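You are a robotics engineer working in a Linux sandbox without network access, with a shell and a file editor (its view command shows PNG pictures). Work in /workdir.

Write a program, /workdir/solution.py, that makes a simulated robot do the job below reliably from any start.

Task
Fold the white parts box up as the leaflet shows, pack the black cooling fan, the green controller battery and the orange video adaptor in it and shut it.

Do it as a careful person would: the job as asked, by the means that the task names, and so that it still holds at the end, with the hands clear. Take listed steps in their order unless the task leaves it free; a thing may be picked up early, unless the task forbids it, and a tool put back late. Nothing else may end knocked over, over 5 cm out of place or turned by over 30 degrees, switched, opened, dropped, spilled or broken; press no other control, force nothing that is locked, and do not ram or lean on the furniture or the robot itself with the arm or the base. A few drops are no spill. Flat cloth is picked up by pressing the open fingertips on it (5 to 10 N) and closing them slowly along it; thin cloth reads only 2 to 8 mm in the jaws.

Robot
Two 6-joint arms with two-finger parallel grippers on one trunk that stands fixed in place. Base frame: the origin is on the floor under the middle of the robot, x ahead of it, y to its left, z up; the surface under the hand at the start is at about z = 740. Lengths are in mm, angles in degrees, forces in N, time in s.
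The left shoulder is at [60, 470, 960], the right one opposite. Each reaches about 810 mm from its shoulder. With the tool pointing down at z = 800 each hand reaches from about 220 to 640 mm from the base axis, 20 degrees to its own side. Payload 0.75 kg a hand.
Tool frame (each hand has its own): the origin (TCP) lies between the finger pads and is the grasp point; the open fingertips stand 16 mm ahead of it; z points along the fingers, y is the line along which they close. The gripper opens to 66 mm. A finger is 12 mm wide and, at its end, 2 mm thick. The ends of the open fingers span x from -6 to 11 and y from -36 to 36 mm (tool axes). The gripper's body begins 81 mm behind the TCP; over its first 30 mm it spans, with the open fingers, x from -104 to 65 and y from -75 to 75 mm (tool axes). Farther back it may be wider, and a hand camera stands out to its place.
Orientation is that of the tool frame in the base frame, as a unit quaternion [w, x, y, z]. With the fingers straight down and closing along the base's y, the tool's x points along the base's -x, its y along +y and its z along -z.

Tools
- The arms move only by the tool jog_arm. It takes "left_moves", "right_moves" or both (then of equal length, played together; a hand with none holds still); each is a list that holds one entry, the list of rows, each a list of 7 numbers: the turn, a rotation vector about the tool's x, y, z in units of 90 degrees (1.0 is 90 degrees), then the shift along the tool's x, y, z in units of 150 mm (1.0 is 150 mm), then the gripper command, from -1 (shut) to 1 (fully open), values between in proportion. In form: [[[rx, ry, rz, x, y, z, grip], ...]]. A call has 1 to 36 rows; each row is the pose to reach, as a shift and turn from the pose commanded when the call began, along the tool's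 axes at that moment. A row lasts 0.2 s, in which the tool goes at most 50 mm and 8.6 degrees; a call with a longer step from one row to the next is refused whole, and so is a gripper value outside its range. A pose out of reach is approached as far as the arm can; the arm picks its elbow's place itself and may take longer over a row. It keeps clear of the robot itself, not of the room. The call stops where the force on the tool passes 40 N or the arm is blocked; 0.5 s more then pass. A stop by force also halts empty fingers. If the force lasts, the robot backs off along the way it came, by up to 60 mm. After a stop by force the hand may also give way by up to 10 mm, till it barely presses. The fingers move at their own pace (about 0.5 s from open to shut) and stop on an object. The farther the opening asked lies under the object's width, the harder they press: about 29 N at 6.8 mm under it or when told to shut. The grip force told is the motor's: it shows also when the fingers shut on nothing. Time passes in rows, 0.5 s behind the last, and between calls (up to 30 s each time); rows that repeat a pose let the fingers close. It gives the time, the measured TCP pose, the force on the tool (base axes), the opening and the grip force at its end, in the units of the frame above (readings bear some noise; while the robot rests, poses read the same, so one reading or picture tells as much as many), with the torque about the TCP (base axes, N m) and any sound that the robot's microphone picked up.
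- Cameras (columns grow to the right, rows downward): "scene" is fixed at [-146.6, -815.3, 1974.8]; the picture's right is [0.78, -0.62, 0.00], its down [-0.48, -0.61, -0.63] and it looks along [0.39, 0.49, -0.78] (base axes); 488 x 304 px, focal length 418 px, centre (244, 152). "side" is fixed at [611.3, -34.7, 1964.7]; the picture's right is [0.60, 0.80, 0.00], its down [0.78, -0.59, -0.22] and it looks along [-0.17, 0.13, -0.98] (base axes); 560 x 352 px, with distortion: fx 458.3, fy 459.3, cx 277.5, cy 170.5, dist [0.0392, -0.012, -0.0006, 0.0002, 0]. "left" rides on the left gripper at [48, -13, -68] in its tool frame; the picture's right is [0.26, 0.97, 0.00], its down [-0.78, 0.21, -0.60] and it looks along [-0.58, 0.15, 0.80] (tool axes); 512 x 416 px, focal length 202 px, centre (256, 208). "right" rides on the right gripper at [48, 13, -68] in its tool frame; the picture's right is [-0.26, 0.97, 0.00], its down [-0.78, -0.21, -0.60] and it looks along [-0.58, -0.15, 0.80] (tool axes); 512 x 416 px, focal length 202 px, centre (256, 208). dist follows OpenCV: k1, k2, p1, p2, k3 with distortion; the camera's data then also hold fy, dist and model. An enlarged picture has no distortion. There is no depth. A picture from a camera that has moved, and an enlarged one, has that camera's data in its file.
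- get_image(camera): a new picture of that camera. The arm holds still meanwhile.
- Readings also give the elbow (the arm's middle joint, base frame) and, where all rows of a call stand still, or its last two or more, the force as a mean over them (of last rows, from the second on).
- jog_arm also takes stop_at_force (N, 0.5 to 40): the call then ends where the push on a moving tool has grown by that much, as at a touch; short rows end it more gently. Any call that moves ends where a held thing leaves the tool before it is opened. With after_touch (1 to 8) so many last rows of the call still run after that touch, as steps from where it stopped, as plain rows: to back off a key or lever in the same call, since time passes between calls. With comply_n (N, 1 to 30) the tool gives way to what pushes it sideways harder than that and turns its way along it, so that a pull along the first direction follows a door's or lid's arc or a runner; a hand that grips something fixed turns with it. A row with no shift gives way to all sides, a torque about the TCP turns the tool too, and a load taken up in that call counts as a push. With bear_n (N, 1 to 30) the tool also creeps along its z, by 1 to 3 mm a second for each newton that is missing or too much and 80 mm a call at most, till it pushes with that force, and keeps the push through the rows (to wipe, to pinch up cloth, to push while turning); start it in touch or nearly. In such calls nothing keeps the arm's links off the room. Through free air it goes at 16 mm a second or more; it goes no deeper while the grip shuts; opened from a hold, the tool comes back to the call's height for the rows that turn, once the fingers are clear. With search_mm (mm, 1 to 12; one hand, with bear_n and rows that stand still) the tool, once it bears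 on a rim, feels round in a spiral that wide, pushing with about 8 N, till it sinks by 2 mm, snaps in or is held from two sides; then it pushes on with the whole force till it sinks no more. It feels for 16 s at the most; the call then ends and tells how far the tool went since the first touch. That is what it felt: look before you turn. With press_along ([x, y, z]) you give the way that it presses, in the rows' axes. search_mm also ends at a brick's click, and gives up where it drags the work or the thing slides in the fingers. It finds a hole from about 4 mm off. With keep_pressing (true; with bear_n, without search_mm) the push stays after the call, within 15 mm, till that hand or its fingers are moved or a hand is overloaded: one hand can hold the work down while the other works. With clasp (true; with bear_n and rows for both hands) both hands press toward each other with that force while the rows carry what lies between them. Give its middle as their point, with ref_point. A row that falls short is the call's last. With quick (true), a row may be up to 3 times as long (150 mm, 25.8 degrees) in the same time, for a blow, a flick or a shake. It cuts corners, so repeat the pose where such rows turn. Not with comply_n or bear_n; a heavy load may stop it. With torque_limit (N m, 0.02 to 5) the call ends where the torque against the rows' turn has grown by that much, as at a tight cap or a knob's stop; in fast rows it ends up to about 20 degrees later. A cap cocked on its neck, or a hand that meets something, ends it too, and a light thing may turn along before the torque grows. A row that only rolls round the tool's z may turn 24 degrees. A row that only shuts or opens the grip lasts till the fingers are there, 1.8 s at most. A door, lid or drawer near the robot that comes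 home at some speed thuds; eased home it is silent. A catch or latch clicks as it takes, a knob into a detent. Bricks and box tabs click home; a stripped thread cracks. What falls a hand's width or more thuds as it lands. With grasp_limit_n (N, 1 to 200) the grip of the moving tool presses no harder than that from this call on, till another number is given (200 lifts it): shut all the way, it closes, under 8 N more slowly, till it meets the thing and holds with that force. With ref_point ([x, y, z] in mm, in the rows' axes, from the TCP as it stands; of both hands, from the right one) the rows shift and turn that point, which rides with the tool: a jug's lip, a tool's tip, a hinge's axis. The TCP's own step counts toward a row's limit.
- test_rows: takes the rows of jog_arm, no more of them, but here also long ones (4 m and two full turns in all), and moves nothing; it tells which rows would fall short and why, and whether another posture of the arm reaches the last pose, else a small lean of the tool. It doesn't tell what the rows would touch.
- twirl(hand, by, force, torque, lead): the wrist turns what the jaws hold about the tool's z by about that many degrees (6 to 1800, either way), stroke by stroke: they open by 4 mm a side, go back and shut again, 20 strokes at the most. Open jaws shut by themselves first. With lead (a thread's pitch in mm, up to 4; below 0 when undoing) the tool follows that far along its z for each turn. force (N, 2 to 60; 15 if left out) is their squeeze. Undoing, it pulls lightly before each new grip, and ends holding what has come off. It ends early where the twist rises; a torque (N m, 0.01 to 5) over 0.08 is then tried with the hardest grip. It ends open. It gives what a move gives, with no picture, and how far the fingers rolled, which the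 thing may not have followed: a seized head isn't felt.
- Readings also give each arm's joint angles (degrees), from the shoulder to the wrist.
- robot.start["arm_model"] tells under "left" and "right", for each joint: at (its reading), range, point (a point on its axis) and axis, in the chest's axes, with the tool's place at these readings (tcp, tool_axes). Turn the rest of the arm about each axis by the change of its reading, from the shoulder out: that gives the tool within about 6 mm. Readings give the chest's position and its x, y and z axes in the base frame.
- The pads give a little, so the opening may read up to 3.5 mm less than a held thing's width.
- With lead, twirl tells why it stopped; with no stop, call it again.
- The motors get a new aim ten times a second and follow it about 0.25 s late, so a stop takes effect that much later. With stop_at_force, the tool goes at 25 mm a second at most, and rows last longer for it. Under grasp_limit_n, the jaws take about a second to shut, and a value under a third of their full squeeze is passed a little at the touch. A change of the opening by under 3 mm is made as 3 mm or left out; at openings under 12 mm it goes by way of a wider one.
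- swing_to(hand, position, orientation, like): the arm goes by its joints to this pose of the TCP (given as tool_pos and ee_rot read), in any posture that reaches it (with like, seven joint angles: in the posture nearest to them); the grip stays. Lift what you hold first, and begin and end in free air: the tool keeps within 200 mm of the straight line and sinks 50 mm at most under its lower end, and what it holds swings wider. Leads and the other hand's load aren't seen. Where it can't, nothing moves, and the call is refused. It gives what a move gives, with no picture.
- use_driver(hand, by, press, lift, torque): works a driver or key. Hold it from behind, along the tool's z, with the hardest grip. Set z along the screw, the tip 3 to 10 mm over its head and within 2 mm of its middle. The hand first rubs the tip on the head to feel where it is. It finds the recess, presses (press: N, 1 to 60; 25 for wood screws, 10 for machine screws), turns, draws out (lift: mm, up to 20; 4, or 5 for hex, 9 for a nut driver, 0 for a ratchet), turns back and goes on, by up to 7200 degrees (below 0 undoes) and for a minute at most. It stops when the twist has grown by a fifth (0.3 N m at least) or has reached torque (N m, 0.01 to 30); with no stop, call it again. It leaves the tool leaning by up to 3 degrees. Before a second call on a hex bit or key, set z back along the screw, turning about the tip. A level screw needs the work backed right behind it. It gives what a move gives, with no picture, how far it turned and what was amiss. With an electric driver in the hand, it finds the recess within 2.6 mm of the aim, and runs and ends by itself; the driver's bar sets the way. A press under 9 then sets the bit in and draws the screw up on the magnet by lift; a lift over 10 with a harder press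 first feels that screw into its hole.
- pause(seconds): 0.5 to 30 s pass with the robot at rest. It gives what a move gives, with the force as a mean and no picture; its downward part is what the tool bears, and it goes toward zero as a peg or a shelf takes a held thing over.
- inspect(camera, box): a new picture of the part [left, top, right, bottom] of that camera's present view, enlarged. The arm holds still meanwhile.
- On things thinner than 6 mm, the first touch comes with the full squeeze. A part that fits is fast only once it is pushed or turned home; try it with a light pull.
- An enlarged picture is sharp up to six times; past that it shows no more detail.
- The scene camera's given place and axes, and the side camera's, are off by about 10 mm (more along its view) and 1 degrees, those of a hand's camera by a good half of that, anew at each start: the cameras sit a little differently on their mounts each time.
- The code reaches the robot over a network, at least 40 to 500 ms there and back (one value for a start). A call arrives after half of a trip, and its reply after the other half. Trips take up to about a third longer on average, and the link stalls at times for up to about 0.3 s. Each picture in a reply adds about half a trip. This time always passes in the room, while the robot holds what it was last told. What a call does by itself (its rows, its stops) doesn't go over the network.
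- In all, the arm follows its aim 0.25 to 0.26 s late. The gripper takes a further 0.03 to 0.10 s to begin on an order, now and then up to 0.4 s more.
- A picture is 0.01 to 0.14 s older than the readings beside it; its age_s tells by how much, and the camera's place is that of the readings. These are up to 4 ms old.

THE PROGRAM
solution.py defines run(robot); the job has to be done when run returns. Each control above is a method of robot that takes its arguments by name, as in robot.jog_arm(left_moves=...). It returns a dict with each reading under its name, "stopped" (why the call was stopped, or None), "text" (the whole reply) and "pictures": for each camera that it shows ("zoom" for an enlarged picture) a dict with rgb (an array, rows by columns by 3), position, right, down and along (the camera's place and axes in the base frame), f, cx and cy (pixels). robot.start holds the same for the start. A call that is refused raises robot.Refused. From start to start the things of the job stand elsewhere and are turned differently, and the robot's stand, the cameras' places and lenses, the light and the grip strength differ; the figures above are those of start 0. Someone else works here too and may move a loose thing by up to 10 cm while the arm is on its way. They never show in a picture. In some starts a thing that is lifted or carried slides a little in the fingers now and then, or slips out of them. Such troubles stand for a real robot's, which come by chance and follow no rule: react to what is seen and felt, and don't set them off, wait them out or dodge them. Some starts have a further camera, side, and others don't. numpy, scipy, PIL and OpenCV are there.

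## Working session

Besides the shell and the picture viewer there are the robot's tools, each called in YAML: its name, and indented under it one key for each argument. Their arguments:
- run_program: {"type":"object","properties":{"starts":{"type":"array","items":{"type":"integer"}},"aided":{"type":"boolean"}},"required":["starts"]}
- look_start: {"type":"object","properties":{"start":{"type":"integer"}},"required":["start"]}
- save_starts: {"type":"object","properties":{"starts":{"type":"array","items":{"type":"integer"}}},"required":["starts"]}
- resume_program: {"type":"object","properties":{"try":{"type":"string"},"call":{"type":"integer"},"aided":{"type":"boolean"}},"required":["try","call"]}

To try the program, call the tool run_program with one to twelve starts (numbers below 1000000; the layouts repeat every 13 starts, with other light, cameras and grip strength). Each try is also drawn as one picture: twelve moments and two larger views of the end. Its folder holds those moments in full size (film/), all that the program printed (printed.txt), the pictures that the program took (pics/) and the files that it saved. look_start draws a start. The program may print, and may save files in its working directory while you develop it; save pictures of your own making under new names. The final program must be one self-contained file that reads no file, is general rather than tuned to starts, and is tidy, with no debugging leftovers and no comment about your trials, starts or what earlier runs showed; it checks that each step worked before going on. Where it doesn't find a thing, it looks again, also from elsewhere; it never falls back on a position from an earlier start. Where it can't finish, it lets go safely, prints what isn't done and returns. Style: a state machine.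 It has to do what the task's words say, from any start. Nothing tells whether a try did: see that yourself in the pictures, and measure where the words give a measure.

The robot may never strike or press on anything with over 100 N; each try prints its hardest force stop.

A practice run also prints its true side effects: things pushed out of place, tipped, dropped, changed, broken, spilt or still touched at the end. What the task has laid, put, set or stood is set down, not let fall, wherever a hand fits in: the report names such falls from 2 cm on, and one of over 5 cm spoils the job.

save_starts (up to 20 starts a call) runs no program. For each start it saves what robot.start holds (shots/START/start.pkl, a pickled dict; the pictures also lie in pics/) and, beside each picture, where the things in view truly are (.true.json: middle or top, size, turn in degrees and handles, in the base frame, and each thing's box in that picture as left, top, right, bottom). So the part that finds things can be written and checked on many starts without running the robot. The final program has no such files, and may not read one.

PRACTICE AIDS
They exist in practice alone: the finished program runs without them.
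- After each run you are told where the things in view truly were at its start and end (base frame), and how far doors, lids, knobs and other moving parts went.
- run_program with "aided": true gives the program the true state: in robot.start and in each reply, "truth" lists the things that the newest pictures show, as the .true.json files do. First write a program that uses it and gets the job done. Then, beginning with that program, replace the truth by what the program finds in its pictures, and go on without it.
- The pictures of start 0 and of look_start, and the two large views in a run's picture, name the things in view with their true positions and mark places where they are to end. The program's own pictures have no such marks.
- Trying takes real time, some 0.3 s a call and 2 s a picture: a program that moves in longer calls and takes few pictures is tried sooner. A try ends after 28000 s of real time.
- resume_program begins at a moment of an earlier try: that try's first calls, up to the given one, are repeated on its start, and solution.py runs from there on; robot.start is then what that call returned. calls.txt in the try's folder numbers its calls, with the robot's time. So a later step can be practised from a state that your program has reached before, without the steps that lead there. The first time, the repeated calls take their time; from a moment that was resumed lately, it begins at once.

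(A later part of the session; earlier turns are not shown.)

```bash
cd /workdir && cat src/h_ears.py src/i_front.py src/j_lid.py
```

```text
# ---------------------------------------------------------------- the ears

def finger_corners(side, heights):
    """The corners of one finger's cross-sections, from its tip, in the tool's axes."""
    return np.array([(x, side * y, -s) for s in heights
                     for x in (-5.2 - 0.324 * s, 5 + 0.213 * s) for y in (FLARE * s, 2 + 0.414 * s)])


def ear_steps(box, name, hand, goal):
    """The hand's poses and openings that sweep an ear in with one finger while the other pins the card. The hand
    leans at first, so that the fingertip pushes, low and far from the crease."""
    side, (u, v), box = PANELS[name][0], np.sign(PANELS[name][1]), box.placed(*box.middle[:2], box.yaw)
    pin, leaning, steps = box.at(30 * u, 101 * v, CARD), box.angle[side], []
    corners = finger_corners(hand, (0, 18, 36))
    for angle in np.linspace(box.angle[name], goal, int((goal - box.angle[name]) / 7) + 2):
        box.angle[name], box.angle[side] = angle, np.interp(angle, (0, 40), (leaning, 88))
        R, t = box.frames()[name]
        outward, lean = unit(R[:, 2] * (-1, -1, 0)), np.interp(angle, (30, 110), (20, 0))
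        along = 73.2 + np.interp(angle, (0, 60, 135), (38, 30, 33))
        face = tip = (R @ (92 * u, along * v, 0) + t) * (1, 1, 0) + Z * (pin[2] + 3)
        for _ in range(3):
            across = unit(tip - pin)
            axes = rot(across, -lean * u * v) @ frame(across * across[2] - Z, across * hand)
            sunk = ((face + corners @ axes.T - t) @ R[:, 2]).max()
            tip = face + outward * sunk / -(outward @ R[:, 2])
        opening = min(np.linalg.norm(tip - pin), OPEN)
        steps.append((pin + across * opening / 2 + Z * 5 * sin(lean), axes, opening))
    return steps


def ear_job(rig, name):
    def poses(hand):
        steps = ear_steps(rig.box.placed(0, 0, 0), name, hand, 146)
        return in_box_axes((tip + Z * lift, axes) for (tip, axes, _), lift in
                           ((steps[0], 80), (steps[0], 0), (steps[len(steps) // 2], 0), (steps[-1], 0), (steps[-1], 60)))

    return [[Way(arm, hand, poses(hand)) for arm in rig.arms for hand in (1, -1)]]


def tuck_ear(rig, name, goal, later):
    """Folds an ear in so far that it rests where it should."""
    (arm, hand, *_), = stage(rig, ear_job(rig, name), later)
    rig.park(rig.other(arm))
    tip, axes, _ = ear_steps(rig.box, name, hand, goal)[0]
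    hover(rig, arm, tip + Z * 80, axes)
    rig.log(f'--- {name} {arm.name} {hand} at {rig.box.angle[name]:.0f}')
    (tip, axes, opening), *steps = ear_steps(rig.box, name, hand, goal)
    rig.doubts = {PANELS[name][0]: (58, 92), name: (max(-10, rig.box.angle[name] - 10), 100)}
    aside = tip + axes[:, 1] * hand * 8
    path = Path(arm).to(aside + Z * 55, axes, grip=OPEN).to(aside + Z * 8, speed=70).to(tip + Z * 5, grip=opening + 2, rows=2)
    path.to(tip, speed=25).to(push=-17 * Z)
    for tip, axes, opening in steps:
        path.to(tip, axes, grip=opening)
    rig.play(path.wait(0.4))
    rig.log('swept', arm)
    rig.pause(2)
    path = Path(arm)
    for tip, axes, opening in reversed(steps[len(steps) * 2 // 5:-1]):
        path.to(tip, axes, grip=opening)
    rig.play(path.by(Z * 60, push=np.zeros(3)))
    rig.log('released', arm)
    rig.box.fold(name, 0.66 * (goal - 20))
    survey(rig, arm)


# ---------------------------------------------------------------- rolling the inner wall in

def on_inner(angles, along):
    """The point (outward, height) on the inner wall so far from its crease, for these angles of the front wall, its
    top and the inner wall."""
    headings = np.cumsum(angles)
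    ways = np.c_[cos(headings), sin(headings)]
    return (0, CARD / 2) + vec(LENGTHS['front'], LENGTHS['top'], along) @ ways + ways[2, ::-1] * (1, -1) * CARD / 2


def roll_steps(box, hand, lean):
    """The steps that roll the inner wall in. The outer finger pushes the front wall upright and holds it; the inner
    one takes the inner wall down behind the ears."""
    crease, steps = Crease(box, 'front', hand), []
    front, *rest = (box.angle[name] for name in ('front', 'top', 'inner'))

    def add(point, tilt, opening, inward=0.0, down=0.0):
        crease.lean = lean * np.interp(tilt, (-CRANK, 0), (0.4, 1))
        steps.append((*crease.pose(OUTER, crease.at(*point), tilt, opening), opening, -inward * crease.out - down * Z))

    def wall(angle):
        return vec(cos(angle), sin(angle)) * 38 + vec(sin(angle), 1 - cos(angle)) * CARD / 2

    for off in ((18, 45), (18, 0)):
        add(wall(front) + off, -CRANK, OPEN)
    for share in np.linspace(0, 1, 4):
        add(wall(front + (93 - front) * share), -CRANK, OPEN, 7 * share, 2 * share)
    add(wall(93), -CRANK, 42, 7, 2)
    for share in np.linspace(0, 1, 11):
        angles = vec(90, *(rest + (vec(76, 104) - rest) * share))
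        point, heading = on_inner(angles, 28), angles.sum()
        off = CARD / 2 + np.interp(heading, (175, 190, 205, 220), (0, 2, 2, 0))
        across = point - (off, 24)
        tilt = np.clip(np.degrees(np.arctan2(across[1], -across[0])), -2, CRANK)
        opening = -across[0] / cos(tilt)
        add((off, point[1] - opening * sin(tilt)), -tilt, opening - 1, np.interp(heading, (165, 185, 205, 230), (6, 0, 0, 5)), 7)
    return steps


def press(rig, arm, force, seconds):
    """Lets the robot itself creep down till it presses with that force."""
    down = (-Z @ arm.command[1]).tolist()
    rows = [[0] * 6 + [arm.grip / 33 - 1]] * int(5 * seconds)
    rig.call('jog_arm', **{arm.name + '_moves': [rows]}, bear_n=force, press_along=down)
    rig.log('pressed', arm)
    rig.restate(arm)
    arm.stay()


def bear(rig, arm, force):
    """Presses down till the motors read about that force."""
    rig.go(arm, push=-force * Z)
    for _ in range(3):
        if abs(force - arm.force[2]) < 3:
            break
        arm.trim = arm.trim - arm.give(arm.goal_q)[:, 2] * np.clip(0.7 * (force - arm.force[2]), -8, 8)
        rig.go(arm)


def leaning(box, lean, hand):
    """The axes of a hand that closes across the box and leans toward the lid's side by that angle."""
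    return box.axes @ frame(-Y * sin(lean) - Z * cos(lean), X * hand)


def pinning_ways(arm, v, leans, side):
    """The ways to hold the card down there with the shut fingers."""
    return [Way(arm, None, [(vec(0, v, CARD + 4 * sin(abs(lean)) + lift), leaning(Box(0, 0, 0), lean, hand)) for lift in (0, 70)], side)
            for lean in leans for hand in (1, -1)]


def hold_down(rig, way, force):
    arm, (tip, axes) = way.arm, way.poses[0]
    tip = rig.box.at(*tip)
    rig.reach(arm, tip + Z * 70, rig.box.axes @ axes)
    rig.play(Path(arm).to(tip + Z * 6, grip=0, speed=80).to(tip, speed=25))
    bear(rig, arm, force)
    rig.log('held', arm)


def let_up(rig, arm):
    arm.trim = np.zeros(6)
    rig.play(Path(arm).to(push=np.zeros(3)).by(Z * 70))


def follow(rig, arm, steps, **options):
    """Comes down by the first two steps, and goes through the others."""
    (above, axes, opening, _), (beside, *_), *steps = steps
    rig.reach(arm, above, axes)
    rig.play(Path(arm).to(grip=opening).to(beside, speed=80))
    path = Path(arm)
    for tip, axes, opening, push in steps:
        path.to(tip, axes, grip=opening, push=push, rows=2 + int(abs(opening - path.grip) / 4))
    rig.play(path, **options)


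def open_and_lift(rig, arm, crease):
    """Lets go of the rolled wall so that it can spring open freely if it has not caught."""
    wall = arm.at(crease.finger(OUTER, arm.opening))
    path = Path(arm).to(grip=arm.opening, push=np.zeros(3))
    path.to(*crease.pose(OUTER, wall + crease.out * 2, -8, OPEN), grip=OPEN, rows=8).wait(0.4)
    rig.play(path.by(Z * 22 + crease.out * 6).by(Z * 55 + crease.out * 14), grasp_limit_n=200)


def roll_job(rig):
    """The arm on the front wall's side rolls it, and the other one holds the lid down."""
    worker, box = rig.right if cos(rig.box.yaw) > 0 else rig.left, rig.box.placed(0, 0, 0)
    rolling = [Way(worker, (hand, lean), in_box_axes([steps[i] for i in (0, 1, 5, 10, 14, -1)]), -Y)
               for lean in (0, -15, 15, -30, 30) for hand in (-1, 1) for steps in [roll_steps(box, hand, lean)]]
    return [rolling, pinning_ways(rig.other(worker), 170, (0, 20, 35), Y)]


def roll_wall(rig):
    """Rolls the inner wall in over the ears and presses it till its tabs click into the floor."""
    (arm, how, *_), holding = stage(rig, roll_job(rig))
    rig.log(f'--- roll {arm.name} {how}')
    rig.park(arm)
    hold_down(rig, holding, 17)
    hover(rig, arm, *roll_steps(rig.box, *how)[0][:2])
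    crease, rig.clicks = Crease(rig.box, 'front', *how), 0
    rig.doubts = {'front': (40, 92), 'inner': (70, 182), 'side+': (74, 92), 'side-': (74, 92)}
    follow(rig, arm, roll_steps(rig.box, *how), grasp_limit_n=200)
    rig.play(Path(arm).to(grip=0).wait(0.6))
    rig.log('pinched', arm)
    rig.play(Path(arm).to(None, crease.axes(-5), rows=3).wait(0.2), grasp_limit_n=12)
    with contextlib.suppress(Stopped):
        rig.play(Path(arm).to(push=-12 * Z).wait(0.4).to(None, crease.axes(6), rows=8).wait(1), grasp_limit_n=200)
    rig.log('rocked', arm)
    open_and_lift(rig, arm, crease)
    for name in ('side+', 'side-', 'front', 'front ear+', 'front ear-'):
        rig.box.fold(name, 88)
    rig.box.fold('inner', 178)
    survey(rig, arm)
    for u, force in ((0, 19), (45, 22), (-45, 22), (0, 26)):
        if rig.clicks < 2 and rig.box.folded('inner') > 150:
            ridge = rig.box.at(u, -73.2, 51)
            rig.reach(arm, ridge + Z * 35, crease.axes(0))
            rig.play(Path(arm).to(ridge + Z * 12, grip=0).wait(0.4).to(ridge, speed=25))
            for step in (12, force):
                press(rig, arm, step, 2)
            let_up(rig, arm)
    let_up(rig, holding.arm)
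    rig.park(holding.arm)
    rig.doubts = {'inner': (rig.box.folded('inner') - 20, 182)}
    survey(rig, arm)


# ---------------------------------------------------------------- the lid

def on_lid(box, back, lid, u, along, inward):
    """The point so far along the lid from its crease and so far to its inner side, for these angles."""
    return box.at(u, 76.6 + 45.1 * cos(back) + along * cos(back + lid) - inward * sin(back + lid),
                  CARD / 2 + 45.1 * sin(back) + along * sin(back + lid) + inward * cos(back + lid))


def lid_turn(box):
    """How far the lid has turned from the table."""
    return box.angle['back'] + box.angle['lid']


def lift_steps(box, side, hand):
    """The steps that lift the lid off the table by one of its wings, and let it come to rest."""
    def step(angle, opening, inward=14):
        axes = leaning(box, np.interp(angle, (0, 70), (10, -15)), hand)
        return on_lid(box, angle, 0, 82 * side, 75 + angle / 70, inward), axes, opening, np.zeros(3)

    first = max(0, box.angle['back'])
    angles = [*np.linspace(first, 70, 8), 58, 46, 38]
    return [step(first, 30, 75), step(first, 30), *(step(angle, 0) for angle in angles), step(38, 30), step(38, 30, 80)]


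def pushing(box, hand, turn):
    """The pose in which the fingers stand behind the lid when it has turned that far from the table."""
    back = np.interp(turn, (0, 60, 100), (0, 60, 91))
    along, inward = np.interp(turn, (50, 110), (105, 65)), np.interp(turn, (90, 170), (-6, -2))
    return on_lid(box, back, turn - back, 0, along, inward), leaning(box, np.interp(turn, (50, 120), (50, 35)), hand)


def push_steps(box, hand, last):
    """The steps that take the hand behind the lid and push it till it has turned that far from the table."""
    first = min(lid_turn(box), last)
    tip, axes = pushing(box, hand, first)
    edge = box.local(on_lid(box, box.angle['back'], box.angle['lid'], 0, 143, 0))
    behind = box.at(0, max(edge[1], box.local(tip)[1]) + 22, tip[2] - TABLE - 12)
    poses = [(behind + Z * 90, axes), (behind, axes)]
    poses += [pushing(box, hand, turn) for turn in np.linspace(first, last, int((last - first) / 8) + 2)]
    return [(*pose, 50, np.zeros(3)) for pose in poses]


def pushing_ways(rig, first, last):
    box = Box(0, 0, 0)
    box.fold('back', first)
    return [Way(rig.left, hand, in_box_axes([*steps[:2], *steps[:1:-4][::-1]]), Y)
            for hand in (-1, 1) for steps in [push_steps(box, hand, last)]]


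def raise_job(rig):
    """The left hand lifts the lid and pushes it up while the right one holds the floor down."""
    lifting = [Way(rig.left, how, in_box_axes(lift_steps(Box(0, 0, 0), *how)[::3]), Y)
               for how in itertools.product((-1, 1), (1, -1))]
    pinning = [way for way in pinning_ways(rig.right, -15, (-25, -15), -Y) if way.poses[0][1][0, 1] < 0]
    return [lifting, pushing_ways(rig, 16, 102), pinning]


def raise_back(rig, later):
    """Folds the back wall up, with the lid on it."""
    arm, (lifting, pushes, pinning) = rig.left, stage(rig, raise_job(rig), later)
    rig.log(f'--- raise {lifting.how} {pushes.how}')
    rig.park(rig.right)
    hover(rig, arm, *lift_steps(rig.box, *lifting.how)[0][:2])
    hold_down(rig, pinning, 17)
    if rig.box.angle['back'] < 12:
        rig.doubts = {'back': (0, 40)}
        follow(rig, arm, lift_steps(rig.box, *lifting.how), grasp_limit_n=8)
        rig.log('lifted', arm)
        rig.box.fold('back', 17)
        survey(rig, arm)
    if rig.box.angle['back'] >= 12:
        steps, rig.doubts = push_steps(rig.box, pushes.how, 102), {'back': (10, 64), 'lid': (-4, 20)}
        follow(rig, arm, steps, grasp_limit_n=200)
        rig.log('up', arm)
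        path = Path(arm).wait(1)
        for tip, axes, *_ in [*steps[-2:2:-1], *steps[1::-1]]:
            path.to(tip, axes)
        rig.play(path)
        rig.box.fold('back', 40)
    let_up(rig, rig.right)
    rig.park(rig.right)
    survey(rig, arm)


def tucking(box):
    """The right hand's poses for shutting: as a stop at the front wall, ahead of the flap, pushing it in, and holding
    it in."""
    low, high = leaning(box, -45, 1), leaning(box, -13, 1)
    return [(box.at(0, -82, 30), low), (box.at(0, -105, 58), high), (box.at(0, -71, 58), high), (box.at(0, -71, 48), high)]


def shut_job(rig):
    """The left hand pushes the lid over while the right one tucks the flap in."""
    return [pushing_ways(rig, 38, 180)[:1], [Way(rig.right, None, in_box_axes(tucking(Box(0, 0, 0))), -Y)]]


def shut_lid(rig):
    """Pushes the lid over, bends the flap in behind the front wall, and presses the lid down."""
    (left, right), ((_, hand, *_), _) = rig.arms, stage(rig, shut_job(rig))
    rig.log('--- shut')
    rig.park(left)
    stop, axes = tucking(rig.box)[0]
    hover(rig, right, stop + rig.box.axes @ (0, -35, 50), axes)
    box, back = rig.box, rig.box.axes @ -Y
    (stop, _), ahead, (bent, _), (held, _) = tucking(box)
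    rig.play(Path(right).to(stop + back * 15, grip=50).to(stop, speed=40))
    rig.doubts = {'back': (40, 94), 'lid': (0, 98)}
    follow(rig, left, push_steps(box, hand, 159), grasp_limit_n=200)
    rig.log('over', left)
    rig.play(Path(right).by(back * 23 + Z * 5, speed=60).to(*ahead))
    for short in (14, 6, 0):
        rig.go(right, bent + back * short, speed=20)
        rig.insist(right)
        rig.log('flap', right)
    rig.go(left, *pushing(box, hand, 164), rows=3)
    rig.play(Path(right).to(held, speed=20).to(push=-8 * Z))
    rig.log('pinned', right)
    rig.play(Path(left).to(*pushing(box, hand, 168), rows=3).wait(0.4).to(*pushing(box, hand, 173), rows=3).wait(0.4))
    rig.log('entered', left)
    right.trim = np.zeros(6)
    rig.play(Path(right).to(push=np.zeros(3)).by(back * 6 + Z * 3).by(back * 40).by(Z * 40))
    for turn in range(176, 190, 2):
        rig.play(Path(left).to(*pushing(box, hand, turn), rows=2).wait(0.2))
        rig.log(f'down {turn} {left.at()[2] - TABLE:.1f}', left)
        if left.at()[2] < TABLE + 50.5:
            break
    rig.play(Path(left).wait(2).by(Z * 80, speed=50))
    box.angle.update({'back': 90, 'lid': 90, 'flap': 90, 'wing+': 90, 'wing-': 90})
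    rig.park(right)
    survey(rig, left)
```

```bash
cd /workdir && cat src/k_pack.py src/m_main.py src/x_dev.py
```

```text
# ---------------------------------------------------------------- moving the things

# A hold on a thing: the arm, the yaw that the hand takes it to have, how far the hand leans back along that yaw, and
# which way round the hand is.
Grip = collections.namedtuple('Grip', 'arm yaw lean hand')


def holding(middle, grip):
    """The pose of a hand that holds a thing across its width."""
    along = rot(Z, grip.yaw) @ X
    axes = frame(along * sin(grip.lean) - Z * cos(grip.lean), np.cross(Z, along) * grip.hand)
    return middle + Z * (3 + 4 * sin(grip.lean)) + along * (4 - 10 * (grip.lean > 30)) * sin(grip.lean), axes


def obstacles(rig, item):
    """The other things, and what stands up of the box, as spheres."""
    box = rig.box.spheres()
    return np.vstack([box[box[:, 2] > TABLE + 8]] + [other.spheres() for other in rig.items.values() if other.name != item.name])


def gripping(rig, item, middle, grip, opening):
    """The posture in which the hand holds the thing there, if it has room to come and go; else None."""
    arm, (tip, axes) = grip.arm, holding(middle, grip)
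    if np.linalg.norm(tip - 216 * axes[:, 2] - arm.true.points[1]) > FULL_STRETCH:
        return None
    postures, things = [arm.posture(tip + Z * lift, axes) for lift in (0, 35, 75)], obstacles(rig, item)
    for q in postures:
        if q is None or arm.true.margin(q) < 4 or q[4] < 12:
            return None
        if gap(arm.spheres(q, opening)[:-16], things) < -2 or rig.room_gap(arm, *arm.true.pose(q)) < 6:
            return None
    return postures[0]


def grips(rig, item, arms, skews=(0,)):
    """The holds that can be had on the thing where it lies, with their postures, the plainest first."""
    for skew, lean, arm, turn, hand in itertools.product(skews, range(0, 41, 10), arms, range(0, 360, item.symmetry), (1, -1)):
        grip = Grip(arm, item.yaw + turn + skew, lean, hand)
        q = gripping(rig, item, item.middle, grip, OPEN if skew else item.width + 18)
        if q is not None:
            yield grip, q


def approach(rig, name, choose):
    """Brings a hand over the thing and looks at it from there, till it lies where the hand expects it.
    choose: gives the grip for the thing, and where to take it; or None."""
    for _ in range(5):
        item = rig.items[name]
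        choice = choose(item)
        if choice is None:
            return None
        arm, (tip, axes) = choice[0].arm, holding(item.middle, choice[0])
        rig.park(rig.other(arm))
        rig.open(arm)
        rig.reach(arm, tip + Z * 75, axes)
        if name not in note_items(rig, rig.view(arm)):
            find_thing(rig, name)
            rig.park(rig.other(arm))
            rig.reach(arm, tip + Z * 75, axes)
        now = rig.items[name]
        turned = wrap(now.yaw - item.yaw, item.symmetry)
        if np.linalg.norm(now.middle - item.middle) < 8 and abs(turned) < 8:
            return choice[0]._replace(yaw=choice[0].yaw + turned), *choice[1:]
    raise Failed(f'the {name} does not stay where it is')


def carrying_height(rig, item, arm, poses):
    """The least height at which the hand takes the thing from one pose to the other, clear of all else."""
    things = obstacles(rig, item)
    for lift in (26, 58, 110, 180):
        start, end = (arm.posture(tip + Z * lift, axes) for tip, axes in poses)
        if start is not None and end is not None:
            load = np.c_[(item.spheres()[:, :3] - poses[0][0]) @ poses[0][1] + TIP, item.spheres()[:, 3]]
            for q in np.linspace(start, end, 25):
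                p, R = arm.true.pose(q)
                carried = np.c_[p + load[:, :3] @ R.T, load[:, 3]]
                if gap(carried, things) < 1 or carried[:, 2].min() < TABLE + 25 or rig.clearance(arm, q, things, item.width) < 0:
                    break
            else:
                return lift
    raise Unreachable(f'there is no clear way for the {item.name}')


def carry(rig, name, grip, middle, yaw):
    """Takes the thing up, and sets it down there with the hand at that yaw."""
    item, arm = rig.items[name], grip.arm
    (tip, axes), (goal, goal_axes) = poses = holding(item.middle, grip), holding(middle, grip._replace(yaw=yaw))
    lift, skew = carrying_height(rig, item, arm, poses), abs(wrap(grip.yaw - item.yaw, item.symmetry))
    opening = OPEN if skew > 5 else item.width + 18
    rig.log(f'--- carry {name} {arm.name} lean {grip.lean} skew {skew:.0f} lift {lift} to {middle[:2]}')
    rig.play(Path(arm).to(tip + Z * 30, axes, grip=opening).to(tip, speed=50).wait(0.2))
    rig.play(Path(arm).to(grip=0).wait(0.6).by(Z * 12, speed=50), grasp_limit_n=20)
    rig.log('taken', arm)
    held = -6 < arm.opening - item.width < 3 + skew / 2
    if held:
        rig.play(Path(arm).to(tip + Z * lift).swing(arm.posture(goal + Z * lift, goal_axes)))
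        rig.log('carried', arm)
        if arm.opening > item.width - 10:
            rig.play(Path(arm).to(goal + Z * 6, speed=70).to(goal - Z, speed=25).wait(0.2))
            rig.log('down', arm)
            rig.items[name] = Item(name, *middle[:2], yaw + item.yaw - grip.yaw, middle[2] - TABLE)
    else:
        rig.go(arm, tip, speed=50)
    path = Path(arm).to(grip=max(arm.opening, item.width) + 10).wait(0.6)
    rig.play(path.by(Z * np.clip(TABLE + 80 - arm.goal()[2], 0, 80), speed=90).to(grip=OPEN).wait(0.4), grasp_limit_n=200)
    if name not in note_items(rig, rig.view(arm)):
        find_thing(rig, name)


def free_spots(rig, item, arm):
    """Spots on the table, clear of the box and of all that shows there, the best for laying a thing aside first."""
    wanted = vec(330, -250 if arm is rig.right else -110, TABLE)
    spots = np.array([wanted + (x, y, 0) for x in range(-45, 151, 15) for y in range(-75, 166, 15)])
    disc = np.array([(x, y, 0) for x in range(-42, 43, 3) for y in range(-42, 43, 3) if np.hypot(x, y) < 43])
    postures = viewpoints(rig, arm, wanted + (40, 30, 0), 280, 380, 20)
    postures.sort(key=lambda q: apart(q, arm.q) / 1000 - np.mean(arm.foreseen(q).sample(arm.open_view.usable, arm.foreseen(q).project(spots), 0)))
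    for view in visit(rig, arm, postures, 1):
        busy = np.float32((np.linalg.norm(view.slope, axis=2) > 0.5) | (view.usable == 0))
        costs = 4000 * (1 - view.sample(1 - busy, view.project(spots[:, None] + disc), 0).mean(1))
        costs += np.linalg.norm(spots - wanted, axis=1)
        others = [other.middle for other in rig.items.values() if other.name != item.name]
        return [spot for spot in spots[np.argsort(costs)] if all(np.linalg.norm(spot - other) > 88 for other in others)
                and distance_to(Item(item.name, *spot[:2], 0), footprint(rig.box), rig.box.place) > 55]
    return []


def clear_away(rig, name):
    """Lays a thing aside, where the right hand reaches it well and it is not in the box's way."""
    spots = {}

    def choose(item):
        for skews, arm in itertools.product(((0, 15, -15), (28, -28, 40, -40)), (rig.right, rig.left)):
            for grip, q in itertools.islice(grips(rig, item, [arm], skews), 4):
                if arm not in spots:
                    rig.park(rig.other(arm))
                    spots[arm] = free_spots(rig, item, arm)
                for spot, turn in itertools.product(spots[arm][:120], (0, 30, -30, 60, -60, 90, -90)):
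                    there = gripping(rig, item, spot, grip._replace(yaw=grip.yaw + turn), item.width + 10)
                    if there is not None and np.abs(there - q).max() < 130:
                        return grip, spot, grip.yaw + turn
        return None

    choice = approach(rig, name, choose)
    if choice is None:
        raise Failed(f'no hand can lay the {name} aside')
    carry(rig, name, *choice)


def pack_job(rig):
    """The right hand sets each thing into its place."""
    def way(slot, grip):
        tip, axes = holding(vec(*slot, CARD), grip)
        return Way(rig.right, None, [(tip + Z * lift, axes) for lift in (0, 75)], -Y)

    return [[way(slot, Grip(rig.right, 90, lean, hand)) for lean in range(0, most + 1, 10) for hand in (1, -1)]
            for *_, slot, most in THINGS.values()]


def in_its_place(item, box):
    return np.linalg.norm(box.local(item.middle)[:2] - item.slot) < 12 and abs(wrap(item.yaw - box.yaw - 90, item.symmetry)) < 20


def pack(rig, name):
    """Sets a thing into its place in the box, or lays it where it can be taken for that."""
    def choose(item):
        middle, yaw, choices = rig.box.at(*item.slot, CARD), rig.box.yaw + 90, []
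        for grip, q in grips(rig, item, [rig.right]):
            there = gripping(rig, item, middle, grip._replace(yaw=yaw), item.width + 10)
            if there is not None and grip.lean <= item.most_lean:
                choices.append((grip.lean + np.abs(there - q).max() / 10, grip))
        return (min(choices, key=lambda choice: choice[0])[1], middle, yaw) if choices else None

    choice = approach(rig, name, choose)
    if choice is None:
        clear_away(rig, name)
    else:
        carry(rig, name, *choice)


# ---------------------------------------------------------------- the job

# Card springs back, so each crease is folded well past where it has to rest.
# name: the least angle at rest, the angle that it is folded to, the most that the hand leans for that
FOLDS = {
    'side+': (77, 146, CRANK), 'side-': (77, 146, CRANK),
    'front ear+': (66, 134, None), 'front ear-': (66, 134, None),
    'back ear+': (80, 147, None), 'back ear-': (80, 147, None),
    'inner': (76, 146, CRANK), 'front': (45, 93, 34),
    'wing+': (84, 148, CRANK), 'wing-': (84, 148, CRANK), 'flap': (50, 105, 24),
}
EARS = ('back ear+', 'front ear+', 'front ear-', 'back ear-')
MOST_MISHAPS = 14


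class Job:
    """The state machine. Each state checks its part of the job, takes one step if that is not done, and gives the
    state that comes next."""

    def __init__(self, robot):
        self.rig, self.state, self.mishaps = Rig(robot), self.calibrate, 0
        self.tries, self.whole_folds, self.unsettled = collections.Counter(), collections.Counter(), False

    def count(self, what, most):
        self.tries[what] += 1
        if self.tries[what] > most:
            raise Hopeless(f'{what} did not work in {most} tries')

    def crease(self, *names):
        """Takes one step at one of these creases; tells whether they all rest as they should."""
        rig = self.rig
        names = [name for name in names if rig.box.folded(name) < FOLDS[name][0] - 2 * self.whole_folds[name]]
        if not names:
            return True
        jobs = {name: (ear_job if name in EARS else flap_job)(rig, name) for name in names}
        if not any(ways_here(rig, job, 3) for job in jobs.values()):
            stage(rig, [[way for part, in jobs.values() for way in part]], jobs.values())
        name = max(names, key=lambda name: (bool(ways_here(rig, jobs[name], 3)), bool(ways_here(rig, jobs[name])),
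                                            rig.box.folded(name)))
        (_, goal, lean), later = FOLDS[name], [jobs[other] for other in names if other != name]
        self.count(f'folding the {name}', 14)
        if name in EARS:
            tuck_ear(rig, name, goal + min(2, self.whole_folds[name]), later)
            self.whole_folds[name] += rig.box.folded(name) > 50
        else:
            self.whole_folds[name] += fold_flap(rig, name, goal + min(2, self.whole_folds[name]), lean, later)
        return False

    def calibrate(self):
        """getting its bearings"""
        self.count('finding the flat box', 3)
        calibrate(self.rig)
        return self.find_things

    def find_things(self):
        """finding the things to pack"""
        for name in THINGS:
            if name not in self.rig.items:
                self.count(f'finding the {name}', 3)
                find_thing(self.rig, name)
        return self.gather

    def gather(self):
        """bringing the things within reach"""
        for item in sorted(self.rig.items.values(), key=lambda item: item.middle[1]):
            if not any(grip.lean <= 20 for grip, _ in grips(self.rig, item, [self.rig.right])):
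                self.count(f'moving the {item.name}', 5)
                clear_away(self.rig, item.name)
                return self.gather
        return self.fold_sides

    def fold_sides(self):
        """folding the sides up"""
        return self.tuck_ears if self.crease('side+', 'side-') else self.fold_sides

    def tuck_ears(self):
        """folding the ears in"""
        return self.crease_inner if self.crease(*EARS) else self.tuck_ears

    def crease_inner(self):
        """creasing the inner wall"""
        return self.fold_front if self.rig.box.angle['front'] > 10 or self.crease('inner') else self.crease_inner

    def fold_front(self):
        """folding the front wall up"""
        return self.roll_in if self.crease('front') else self.fold_front

    def roll_in(self):
        """rolling the inner wall in"""
        if self.rig.box.folded('inner') > 165 and (self.rig.clicks >= 2 or self.tries['rolling the wall in'] > 2):
            return self.fold_lid_flaps
        self.count('rolling the wall in', 6)
        roll_wall(self.rig)
        return self.roll_in

    def fold_lid_flaps(self):
        """folding the lid's wings and flap in"""
        done = self.crease('back ear+', 'back ear-') and self.crease('wing+', 'wing-') and self.crease('flap')
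        return self.raise_back if done else self.fold_lid_flaps

    def raise_back(self):
        """folding the back wall up"""
        if self.rig.box.angle['back'] > 28:
            return self.pack
        self.count('raising the back wall', 5)
        raise_back(self.rig, [pack_job(self.rig), shut_job(self.rig)])
        return self.raise_back

    def pack(self):
        """packing the things"""
        rig = self.rig
        waiting = [item for item in rig.items.values() if not in_its_place(item, rig.box)
                   and not (item.inside(rig.box) and self.tries[f'packing the {item.name}'] > 2)]
        if not waiting:
            return self.shut
        item = min(waiting, key=lambda item: (not item.inside(rig.box), list(THINGS).index(item.name)))
        self.count(f'packing the {item.name}', 8)
        stage(rig, pack_job(rig), [shut_job(rig)])
        pack(rig, item.name)
        return self.pack

    def shut(self):
        """shutting the lid"""
        if lid_turn(self.rig.box) > 175:
            return None
        self.count('shutting the lid', 4)
        shut_lid(self.rig)
        return self.shut

    def settle(self):
        """Lets go, takes the hands away, and looks at what has become of the box."""
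        rig = self.rig
        for arm in rig.arms:
            withdraw(rig, arm)
        if self.state not in (self.calibrate, self.find_things):
            arm = rig.left if rig.box.middle[1] > 0 else rig.right
            rig.park(rig.other(arm))
            survey(rig, arm)

    def step(self):
        try:
            if self.unsettled:
                self.settle()
                self.unsettled = False
            self.state = self.state()
        except Hopeless:
            raise
        except Failed as failure:
            self.rig.note('MISHAP', failure)
            self.unsettled, self.mishaps = True, self.mishaps + 1
            if self.mishaps > MOST_MISHAPS:
                raise Hopeless(failure)


def withdraw(rig, arm):
    """Stops pressing, opens the fingers a little and lifts the hand, if it is down at its work."""
    if arm.at()[2] < TABLE + 75 or np.any(arm.push):
        rig.restate(arm)
        arm.stay()
        rig.play(Path(arm).to(grip=arm.opening + 14).wait(0.6), grasp_limit_n=200)
        rig.play(Path(arm).by(Z * 25 - arm.axes[:, 2] * 15, speed=50).by(Z * 50, speed=80))


def run(robot):
    job = Job(robot)
    try:
        while job.state:
            job.step()
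    except Hopeless as reason:
        print(f'Not done: stopped while {job.state.__doc__}: {reason}')
    for arm in job.rig.arms:
        with contextlib.suppress(Failed):
            withdraw(job.rig, arm)
            job.rig.park(arm)

import pickle, time, os, sys, traceback, io
np.set_printoptions(precision=1, suppress=True, linewidth=250)
TRUE={'side+':'right side','side-':'left side','front ear+':'right front ear','front ear-':'left front ear','back ear+':'right back ear','back ear-':'left back ear','front':'front wall','top':'wall top','inner':'inner wall','back':'back wall','lid':'lid','wing+':'right lid wing','wing-':'left lid wing','flap':'lid flap'}
NAMES={'fan':'black cooling fan','battery':'green controller battery','adaptor':'orange video adaptor'}
HELP=False
_call=Rig.call
def _dev_call(rig, tool, **k):
    r=_call(rig, tool, **k)
    if not hasattr(rig,'truth'): rig.truth={}; rig.fresh=set(); rig.calls=0
    rig.calls+=1; rig.t=r.get('time_s',getattr(rig,'t',0)); rig.fresh=set()
    for t in r.get('truth',[]):
        n=t['name'].replace('white parts box ',''); rig.truth[n]=t; rig.fresh.add(n)
    for l in r['text'].split('\n'):
        if 'sound' in l or 'heard' in l or 'click' in l or 'thud' in l or 'short' in l or 'stopped in' in l: _write(f'   !! #{rig.calls} '+re.sub('the commanded pose.*|, approached as far as the arm can|\\(the readings.*','',l)[:130]+f" F{rig.left.force} {rig.right.force}")
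    return r
Rig.call=_dev_call
def _write(m): open('log.txt','a').write(m+'\n')
def _note(rig,*a): _write(f"{getattr(rig,'t',0):.0f}s "+' '.join(f'{x:.1f}' if isinstance(x,float) else str(x) for x in a))
Rig.note=_note
def _log(rig,tag,arm=None):
    b=rig.truth.get('white parts box',{'centre':[*rig.box.middle],'yaw':rig.box.yaw}); ang={k:round(rig.truth[v]['now']) for k,v in TRUE.items() if v in rig.fresh and abs(rig.truth[v]['now'])>1.5}
    last=getattr(rig,'shown',{}); ch={k:v for k,v in ang.items() if abs(last.get(k,0)-v)>1}; rig.shown={**last,**ch}
    m=f"#{rig.calls} {tag}: {[int(v) for v in b['centre']]} {b['yaw']:.0f}"+(f" t{b['tilt']}" if b.get('tilt') else '')+' '+' '.join(f'{k}={v}' for k,v in ch.items())
    if arm: m+=f" | {arm.name[0]} e{arm.at()-arm.goal()} F{np.round(arm.force).astype(int)} w{arm.opening} g{arm.squeeze}"
    if arm and np.any(rig.other(arm).push): o=rig.other(arm); m+=f" || e{o.at()-o.goal()} F{np.round(o.force).astype(int)}"
    rig.note(m)
Rig.log=_log
def aided(rig): return 'white parts box' in rig.truth and rig.box.place[0]!=440
def true_box(rig):
    t=rig.truth['white parts box']; v=vec(*t['centre'][:2],t['yaw'])
    if not hasattr(rig,'shift'): rig.shift=rig.box.place-v; rig.shift[2]=wrap(rig.shift[2])
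    b=rig.box.placed(*(v+rig.shift))
    for k,n in TRUE.items():
        if n in rig.truth: b.angle[k]=rig.truth[n]['now']
    return b
def _slip(rig,arm,c):
    if aided(rig): n=Crease(true_box(rig),c.name,c.hand); a=arm.at(c.finger(INNER,arm.opening)); rig.note('      A inside',-(a-n.origin)@n.out,'z',a[2]-TABLE,'tilt',np.degrees(np.arcsin(arm.axes[:,2]@n.out)))
Rig.slip=_slip
_view=Rig.view
def _dev_view(rig,arm):
    v=_view(rig,arm); v.call=rig.calls; RIG[:]=[rig]; return v
Rig.view=_dev_view; RIG=[]
def keep(rig,v,**k):
    b=true_box(rig) if aided(rig) else rig.box
    pickle.dump(dict(rgb=v.rgb,f=v.focal,cx=v.centre[0]+.5,cy=v.centre[1]+.5,position=v.place,right=v.axes[:,0],down=v.axes[:,1],along=v.axes[:,2],box=tuple(b.place),angle=b.angle,**k),open(f'v{v.call:04d}.pkl','wb'))
_fit_box=fit_box; _recognise=recognise_box
def report(F,view,box,doubts,wide):
    rig=RIG[0]; b=F.box; m=f"  see #{view.call}{'' if wide else ' hov'} n{F.count} {F.share:.2f} "; un=[n for n in doubts if not F.shows(n)]
    ok=F.count>(90 if wide else 50) and F.share>(0.72 if wide else 0.66) and not un
    if wide: keep(rig,view,guess=(tuple(box.place),dict(box.angle)),doubts=dict(doubts),search=(28,9))
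    if not aided(rig): rig.note(m,b.place,*[f'{n}={b.folded(n):.0f}' for n in doubts],'' if ok else f'REJECTED {un}'); return F
    t=true_box(rig); d=t.local(b.middle)[:2]; dy=wrap(b.yaw-t.yaw); da={n:b.folded(n)-t.folded(n) for n in CREASES if n!='top'}
    off=np.linalg.norm(d)>5 or abs(dy)>2.5 or (wide and max(map(abs,da.values()))>9)
    rig.note(m+f'd{d} {dy:.1f}',*[f'{n}={t.folded(n):.0f}{v:+.0f}' for n,v in da.items() if n in doubts or (wide and abs(v)>4)],'WRONG' if off and ok else '' if ok else f'REJECTED {un}')
    if off and ok and HELP: F.box=t
    return F
def fit_box(view,box,doubts,shift,turn):
    F=_fit_box(view,box,doubts,shift,turn); return F if shift else report(F,view,box,doubts,False)
def recognise_box(view,box,doubts): return report(_recognise(view,box,doubts),view,box,doubts,True)
_note_items=note_items
def note_items(rig,view):
    names=_note_items(rig,view); s=''
    for n in names:
        it=rig.items[n]
        if NAMES[n] in rig.truth and hasattr(rig,'shift'):
            t=rig.truth[NAMES[n]]; e=np.linalg.norm(it.middle[:2]-t['centre'][:2]-rig.shift[:2]); s+=f" {n} {e:.0f}/{wrap(it.yaw-t['yaw'],it.symmetry):.0f}"+(' BADITEM' if e>12 else '')
        else: s+=f' {n} {it.middle[:2]} {it.yaw:.0f}'
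    if sys._getframe(1).f_code.co_name!='survey' or 'BAD' in s: rig.note(f'  items #{view.call}'+s); keep(rig,view,items={n:rig.truth.get(v) for n,v in NAMES.items()},shift=getattr(rig,'shift',None))
    return names
_slide=slide_box
def slide_box(rig,hold,place): rig.log(f"--- slide {hold.arm.name} {'pinch' if hold.how is None else 'push'} {hold.poses[0][0]} to {place}"); _slide(rig,hold,place)
_calibrate=calibrate
def calibrate(rig):
    st=rig.robot.start; f='/workdir/cal/'+'_'.join(f'{v:.0f}' for v in st['left_tool_pos']+st['right_tool_pos'])+f"_{int(st['pictures']['scene']['rgb'].mean())}.pkl"
    if CACHE and os.path.exists(f):
        d=pickle.load(open(f,'rb')); rig.box=Box(*d['box']); rig.far_limit=d['far']
        for arm in rig.arms: arm.error,arm.mount=d[arm.name]; arm.true=arm.chain.corrected(arm.error)
        for arm in reversed(rig.arms): rig.park(arm)
    else:
        _calibrate(rig); pickle.dump(dict(box=tuple(rig.box.place),far=rig.far_limit,**{a.name:(a.error,a.mount) for a in rig.arms}),open(f,'wb'))
    rig.picture('scene')
    if aided(rig): true_box(rig); rig.note('shift',rig.shift)
CACHE=True
class _P(pickle.Pickler):
    def persistent_id(s,o):
        if o is s.robot: return 'robot'
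        if isinstance(o,type) and globals().get(o.__name__) is o and o.__name__ in('Rig','Arm','Chain','Box','Item','View','Job'): return o.__name__
class _U(pickle.Unpickler):
    def persistent_load(s,n): return s.robot if n=='robot' else globals()[n]
def save_job(job):
    f=open(f'job{job.rig.calls:04d}.pkl','wb'); p=_P(f); p.robot=job.rig.robot; views=[a.open_view for a in job.rig.arms]
    for a in job.rig.arms: a.open_view=None
    p.dump({**job.__dict__,'state':job.state.__name__}); f.close()
    for a,v in zip(job.rig.arms,views): a.open_view=v
    if not os.path.exists('open.pkl'): f=open('open.pkl','wb'); p=_P(f); p.robot=job.rig.robot; p.dump(views); f.close()
def load_job(robot,path):
    u=_U(open(path,'rb')); u.robot=robot; job=Job.__new__(Job); job.__dict__.update(u.load()); job.state=getattr(job,job.state)
    u=_U(open(os.path.dirname(path)+'/open.pkl','rb')); u.robot=robot
    for a,v in zip(job.rig.arms,u.load()): a.open_view=v; a.read(robot.start)
    return job
_step=Job.step; _init=Job.__init__; RESUME={}; UNTIL=None; LIMIT=3600; MISHAPS=6
def _dev_step(job):
    if job.state.__name__==UNTIL or job.rig.t>LIMIT or job.mishaps>MISHAPS: raise Hopeless('dev stop')
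    save_job(job); job.rig.note(f'STATE {job.state.__name__} #{job.rig.calls} cpu {time.process_time():.0f}')
    try: _step(job)
    except Failed: raise
    except Exception: _write('CRASH '+traceback.format_exc()); raise Hopeless('crash')
def _dev_init(job,robot):
    for path in RESUME:
        old=load_job(robot,f'/workdir/runs/{path}.pkl')
        if len(RESUME)==1 or abs(old.rig.t-robot.start['time_s'])<60:
            job.__dict__.update(old.__dict__); job.state=getattr(job,old.state.__name__); job.unsettled=True; job.mishaps=0
            for a in job.rig.arms: a.stay(); job.rig.restate(a)
            return
    _init(job,robot)
Job.step=_dev_step; Job.__init__=_dev_init
```

```bash
cd /workdir && cat dev/rl.py dev/r1.py; cat src/d_look.py; cat tmp/dry.py; cat tmp/l.sh
```

```text
RESUME=['086_start9/job0392','086_start4/job0344','086_start0/job0276','086_start1/job0325']
def st(rig,tag,arm):
    T=rig.truth; g=lambda k:f"{T[TRUE[k]]['now']:.0f}"+'?'*(TRUE[k] not in rig.fresh); b=true_box(rig); c=Crease(b,'front',CUR[0]); 
    P=[arm.at(c.finger(w,arm.opening))-c.origin for w in (OUTER,INNER)]; e=arm.at()-arm.goal()
    rig.note(f"{tag:6s} s{g('side+')}/{g('side-')} e{g('front ear+')}/{g('front ear-')} f{g('front')} t{g('top')} i{g('inner')} O({P[0]@c.out:.1f},{P[0][2]:.1f}) I({P[1]@c.out:.1f},{P[1][2]:.1f}) tl{np.degrees(np.arcsin(arm.axes[:,2]@c.out)):.0f} err({e@c.out:.1f},{e[2]:.1f}) F({arm.force@c.out:.0f},{arm.force[2]:.0f}) w{arm.opening} g{arm.squeeze} c{rig.clicks}")
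CUR=[1]
def square_side(rig,name):
    hold=next(h for h in holds(rig) if h.how is None and h.poses[0][0][0]*PANELS[name][1][0]>0 and feasible(rig,h,rig.box.place[None])[0])
    arm,(tip,axes)=hold.arm,hold.poses[0]
    rig.park(rig.other(arm))
    hover(rig,arm,rig.box.at(*tip)+Z*50,rig.box.axes@axes)
    up=rig.box.at(np.sign(tip[0])*86.5,*tip[1:])
    rig.play(Path(arm).to(grip=44).to(rig.box.at(*tip),speed=80).to(up,grip=0,rows=3).wait(0.6).to(grip=44).wait(0.4).by(Z*50),grasp_limit_n=200)
    rig.log('squared',arm); rig.box.fold(name,79)
def begin(rig):
    (arm, how, *_), holding = stage(rig, roll_job(rig)); CUR[0]=how[0]
    rig.park(arm)
    hold_down(rig, holding, 17)
    hover(rig, arm, *roll_steps(rig.box, *how)[0][:2])
    return arm,how
def sync(rig):
    rig.picture('scene'); b=true_box(rig); rig.box.angle.update(b.angle); rig.log('sync')
def through(rig,arm,steps,log=()):
    (above, axes, opening, _), (beside, *_), *steps = steps
    rig.play(Path(arm).to(above,axes,grip=opening).to(beside, speed=80),grasp_limit_n=200)
    path=Path(arm)
    for k,(tip, axes, opening, push) in enumerate(steps):
        path.to(tip, axes, grip=opening, push=push, rows=2 + int(abs(opening - path.grip) / 4))
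        if k in log or k==len(steps)-1: rig.play(path); st(rig,f'{k} {opening:.0f}',arm); path=Path(arm)
def condition(rig,arm,how):
    steps=roll_steps(rig.box,*how); through(rig,arm,steps[:11])
    rig.play(Path(arm).to(*steps[5][:2],grip=OPEN,push=np.zeros(3),rows=4).to(*steps[1][:2],rows=5).to(*steps[0][:2])); sync(rig)
def hold_side(rig,arm,name):
    s=np.sign(PANELS[name][1][0])
    for lean,hand in itertools.product((30,20,40),(1,-1)):
        tip,axes=vec(86.5*s,30,28),leaning(Box(0,0,0),lean,hand)
        if feasible(rig,Way(arm,None,[(tip,axes),(tip+Z*60,axes)],None,568),rig.box.place[None])[0]: break
    else: raise Hopeless('no hold')
    tip=rig.box.at(*tip); rig.reach(arm,tip+Z*60,rig.box.axes@axes)
    rig.play(Path(arm).to(grip=44).to(tip,speed=80).to(grip=0).wait(0.6).to(push=-8*Z),grasp_limit_n=200); rig.log('side held',arm)
def begin2(rig):
    (arm, how, *_), holding = stage(rig, roll_job(rig)); CUR[0]=how[0]
    rig.park(arm); hold_side(rig,holding.arm,'side-')
    hover(rig, arm, *roll_steps(rig.box, *how)[0][:2])
    return arm,how
def get_in(rig):
    for attempt in range(4):
        arm,how=begin(rig)
        crease, rig.clicks = Crease(rig.box, 'front', *how), 0
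        steps=roll_steps(rig.box,*how)
        try: through(rig,arm,steps[:-3])
        except Stopped: pass
        if rig.truth['inner wall']['now']>85: return arm,how,crease,steps[-3:]
        for a in (arm,rig.other(arm)): withdraw(rig,a)
        sync(rig)
    raise Hopeless('jam')
def rock(rig,arm,crease,h,t0,t1=5,down=6,n=3):
    def width(t): return (46.5-h)*sin(-t)+9.3*cos(t) if t<0 else 9.3
    def pose(t,hh=h): return crease.pose(OUTER,crease.at(1.4,hh),t,width(t))
    w=width(t0)+2
    rig.play(Path(arm).to(*crease.pose(OUTER,crease.at(1.4,h),t0,w),grip=w,push=np.zeros(3),rows=6).wait(0.4),grasp_limit_n=200); st(rig,f'h{h} {t0}',arm)
    rig.play(Path(arm).to(*pose(t0),grip=0,push=-down*Z,rows=2).wait(0.6)); st(rig,'pinch',arm)
    for t in np.linspace(t0,t1,n+1)[1:]:
        rig.play(Path(arm).to(*pose(t),rows=4)); st(rig,f'rock{t:.0f}',arm)
def roll_wall(rig):
    arm,how,crease,rest=get_in(rig)
    try:
        for tip,axes,opening,push in rest:
            rig.play(Path(arm).to(tip, axes, grip=opening, push=push, rows=3))
        st(rig,'in',arm)
        for h,t0 in ((34,-22),(28,-15),(38,-30),(30,-25)):
            if rig.clicks<2: rock(rig,arm,crease,h,t0)
        open_and_lift(rig, arm, crease); st(rig,'off',arm)
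    except Failed as f: rig.note('failed',f)
    raise Hopeless('end')


# ---------------------------------------------------------------- looking

SIGHT = unit(vec(-0.25, 0, 1))      # the way, in the tool's axes, in which its camera sees clear of the fingers


def apart(q, other):
    return np.linalg.norm((q - other) * (1, 1.5, 1, 0.7, 1, 0.3))


def viewpoints(rig, arm, target, near, far, spread, room=25, count=60):
    """Postures with that much room about them, from which the hand's camera looks at about the target."""
    uniform, things, found = rig.random.uniform, rig.box.spheres(), []
    z = unit(np.c_[uniform(-0.9, 0.9, (5000, 2)), -np.ones(5000)])
    y = unit(np.cross(z, uniform(-1, 1, z.shape) * (1, 1, 0)))
    axes = np.stack([np.cross(y, z), y, z], -1)
    cameras = target + uniform(-spread, spread, z.shape) * (1, 1, 0) - axes @ SIGHT * uniform(near, far, (len(z), 1))
    postures = arm.true.estimate(cameras - axes @ arm.mount[0], axes, 565)
    for q in postures[(arm.true.margin(postures) > 6) & (postures[:, 4] > 12) & (np.abs(postures[:, 3]) < 100)]:
        if len(found) < count and rig.clearance(arm, q, things) > room:
            found.append(q)
    return found


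def visit(rig, arm, postures, most):
    """Takes pictures from so many of these postures, in their order, leaving out those that are like an earlier one."""
    rig.open(arm)
    visited = []
    for q in postures:
        if len(visited) < most and all(apart(q, other) > 25 for other in visited):
            visited.append(q)
            try:
                rig.travel(arm, q)
            except Unreachable:
                continue
            yield rig.view(arm)


def note_items(rig, view):
    """Takes note of the things that the picture shows; gives their names."""
    found = {name: find_item(view, name, rig.box) for name in THINGS}
    found = {name: item for name, item in found.items() if item and np.linalg.norm(item.middle - view.place) < 480}
    rig.items.update(found)
    rig.far_limit = max([rig.far_limit] + [item.middle[0] + 30 for item in found.values()])
    return list(found)


def survey(rig, arm):
    """Measures the box, and the creases that are in doubt, from where they show best; if need be from elsewhere."""
    visited = []
    for attempt in range(5):
        box, frames = rig.box, rig.box.frames()
        spots = [frames[name][0] @ SAMPLES[name][0].mean(0) + frames[name][1] for name in rig.doubts]
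        postures = viewpoints(rig, arm, np.mean([box.middle, *spots, *spots], 0), 200 + 25 * attempt, 330 + 25 * attempt, 40)
        postures = [q for q in postures if all(apart(q, other) > 30 for other in visited)]
        postures.sort(key=lambda q: vagueness(arm.foreseen(q), box, rig.doubts) + apart(q, arm.q) / 250)
        for view in itertools.islice(visit(rig, arm, postures, 4), 1):
            visited.append(arm.q)
            fit = recognise_box(view, box, rig.doubts)
            if fit.count > 90 and fit.share > 0.62:
                rig.box = fit.box
            note_items(rig, view)
            if fit.count > 90 and fit.share > 0.75 - 0.03 * attempt:
                rig.doubts = {name: limits for name, limits in rig.doubts.items() if attempt < 2 and not fit.shows(name)}
                if not rig.doubts:
                    return
    raise Failed('the box does not show as it should')


def find_thing(rig, name):
    """Looks for a thing: first where it was last seen, then all over the table."""
    spots = [rig.items[name].middle] if name in rig.items else []
    spots += [vec(x, y, TABLE) for x, y in ((470, -150), (590, -170), (340, -120), (560, 40), (360, 60), (470, -320),
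                                            (470, 220), (470, 400))]
    for spot in spots:
        arm = rig.right if spot[1] < 70 else rig.left
        rig.park(rig.other(arm))
        postures = viewpoints(rig, arm, spot, 260, 360, 15)
        postures.sort(key=lambda q: apart(q, arm.q) / 300 + unit(spot - arm.camera(q)[0])[2])
        for view in visit(rig, arm, postures, 2):
            if name in note_items(rig, view):
                return
    raise Failed(f'the {name} does not show')
import glob,os,sys,json,pickle,time,traceback
os.chdir('/workdir/tmp')
exec(''.join(open(f).read() for f in sorted(glob.glob('/workdir/src/[a-w]_*.py'))))
np.set_printoptions(precision=0,suppress=True,linewidth=200)
NAMES={'fan':'black cooling fan','battery':'green controller battery','adaptor':'orange video adaptor'}
LAY={0:((400,-43,25),(548,32,-80),(495,-71,175))}
OUT=[]
class Fake:
    class Refused(Exception): pass
    def __init__(s,n): s.start=pickle.load(open(f'/workdir/shots/{n}/start.pkl','rb'))
def play(rig,path,**k):
    a=path.arm; o=rig.other(a)
    for q,g,p in path.rows[::2]:
        d=gap(a.spheres(q,g),o.spheres(o.goal_q,o.grip))
        if d<0: OUT.append(f'ARMGAP{d:.0f}'); break
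    if path.rows: a.q,a.grip,a.push=path.rows[-1]; a.goal_q=a.q; a.opening=a.grip if a.grip>0 else getattr(rig,'width',2); rig.rows+=len(path.rows); a.force=-a.push; a.command=a.true.pose(a.q)
Rig.play=play; Rig.call=lambda *a,**k:None; Rig.restate=lambda *a:None; Rig.rows=0
Rig.view=lambda rig,arm:arm.foreseen(arm.q)
Rig.note=lambda rig,*a:OUT.append(' '.join(map(str,a))) if a[0]=='MISHAP' else None
def log(rig,tag,arm=None):
    if tag.startswith('---'): OUT.append(tag[4:].replace('left','L').replace('right','R'))
Rig.log=log; Rig.slip=lambda *a:None
def scoop(rig,arm,c,*a): rig.result=(c.name,54 if c.name!='flap' else 36); rig.go(arm,c.at(10,75),c.axes(15))
def fold_over(rig,arm,c,goal,*a): rig.result=(c.name,0.66*(goal-14)); rig.go(arm,c.at(10,75),c.axes(15))
def fit_box(view,box,doubts,*a):
    b=box.placed(*box.place); r=RIG.__dict__.pop('result',None)
    if r: b.fold(*r)
    f=Fit.__new__(Fit); f.box,f.count,f.share=b,200,0.9; f.shows=lambda n:True; return f
recognise_box=fit_box
def vagueness(view,box,doubts): return 0
def note_items(rig,view): return list(THINGS)
def press(rig,*a): rig.clicks=2
_carry=carry
def carry(rig,name,*a): rig.width=THINGS[name][1]; _carry(rig,name,*a); rig.width=2
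_slide=slide_box
def slide_box(rig,hold,place): OUT.append(f"[{hold.arm.name[0].upper()}{'pinch' if hold.how is None else 'push'} {place}]"); _slide(rig,hold,place)
def one(n):
    global RIG
    OUT.clear(); job=Job(Fake(n)); RIG=rig=job.rig; T={}; t0=time.time()
    for f in glob.glob(f'/workdir/shots/{n}/pics/*.true.json'): T.update({t['name']:t for t in json.load(open(f))['things']})
    t=T['white parts box']; rig.box=Box(*t['centre'][:2],t['yaw']); rig.items={k:Item(k,*T[v]['centre'][:2],T[v]['yaw']) for k,v in NAMES.items()}
    for a in rig.arms: a.open_view.usable[:]=1; a.open_view.slope[:]=0
    rig.far_limit=max(620,rig.box.spheres()[:,0].max()+12,*[i.middle[0]+30 for i in rig.items.values()])
    for a in reversed(rig.arms): rig.park(a)
    job.state=job.gather
    try:
        while job.state and job.mishaps<3: job.step()
        OUT.append('DONE' if not job.state else 'STUCK '+job.state.__name__)
    except Hopeless as e: OUT.append(f'HOPELESS {e}')
    except Exception: OUT.append(traceback.format_exc()[-700:])
    o=[x for i,x in enumerate(OUT) if VERB or not re.match(r'(side|front|back|inner|wing|flap)',x)]
    return f'{n}: {time.time()-t0:.0f}s '+'; '.join(o)
VERB=os.environ.get('V')
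if __name__=='__main__':
    from multiprocessing import Pool
    with Pool(2) as p:
        for r in p.imap(one,[int(a) for a in sys.argv[1:]] or range(13)): print(r,flush=True)
#!/bin/bash
# l.sh [grep pattern] : logs of the newest run (all its starts)
cd /workdir; n=${N:-$(ls runs | tail -1 | cut -d_ -f1)}; for d in runs/${n}_start${S:-*}; do echo "== $d"; grep -E -- "${1:-.}" $d/log.txt | tail -${T:-200} | sed -e 's/  */ /g; s/\[ /[/g' | cut -c1-${W:-260}; tail -3 $d/printed.txt | cut -c1-300; done
```

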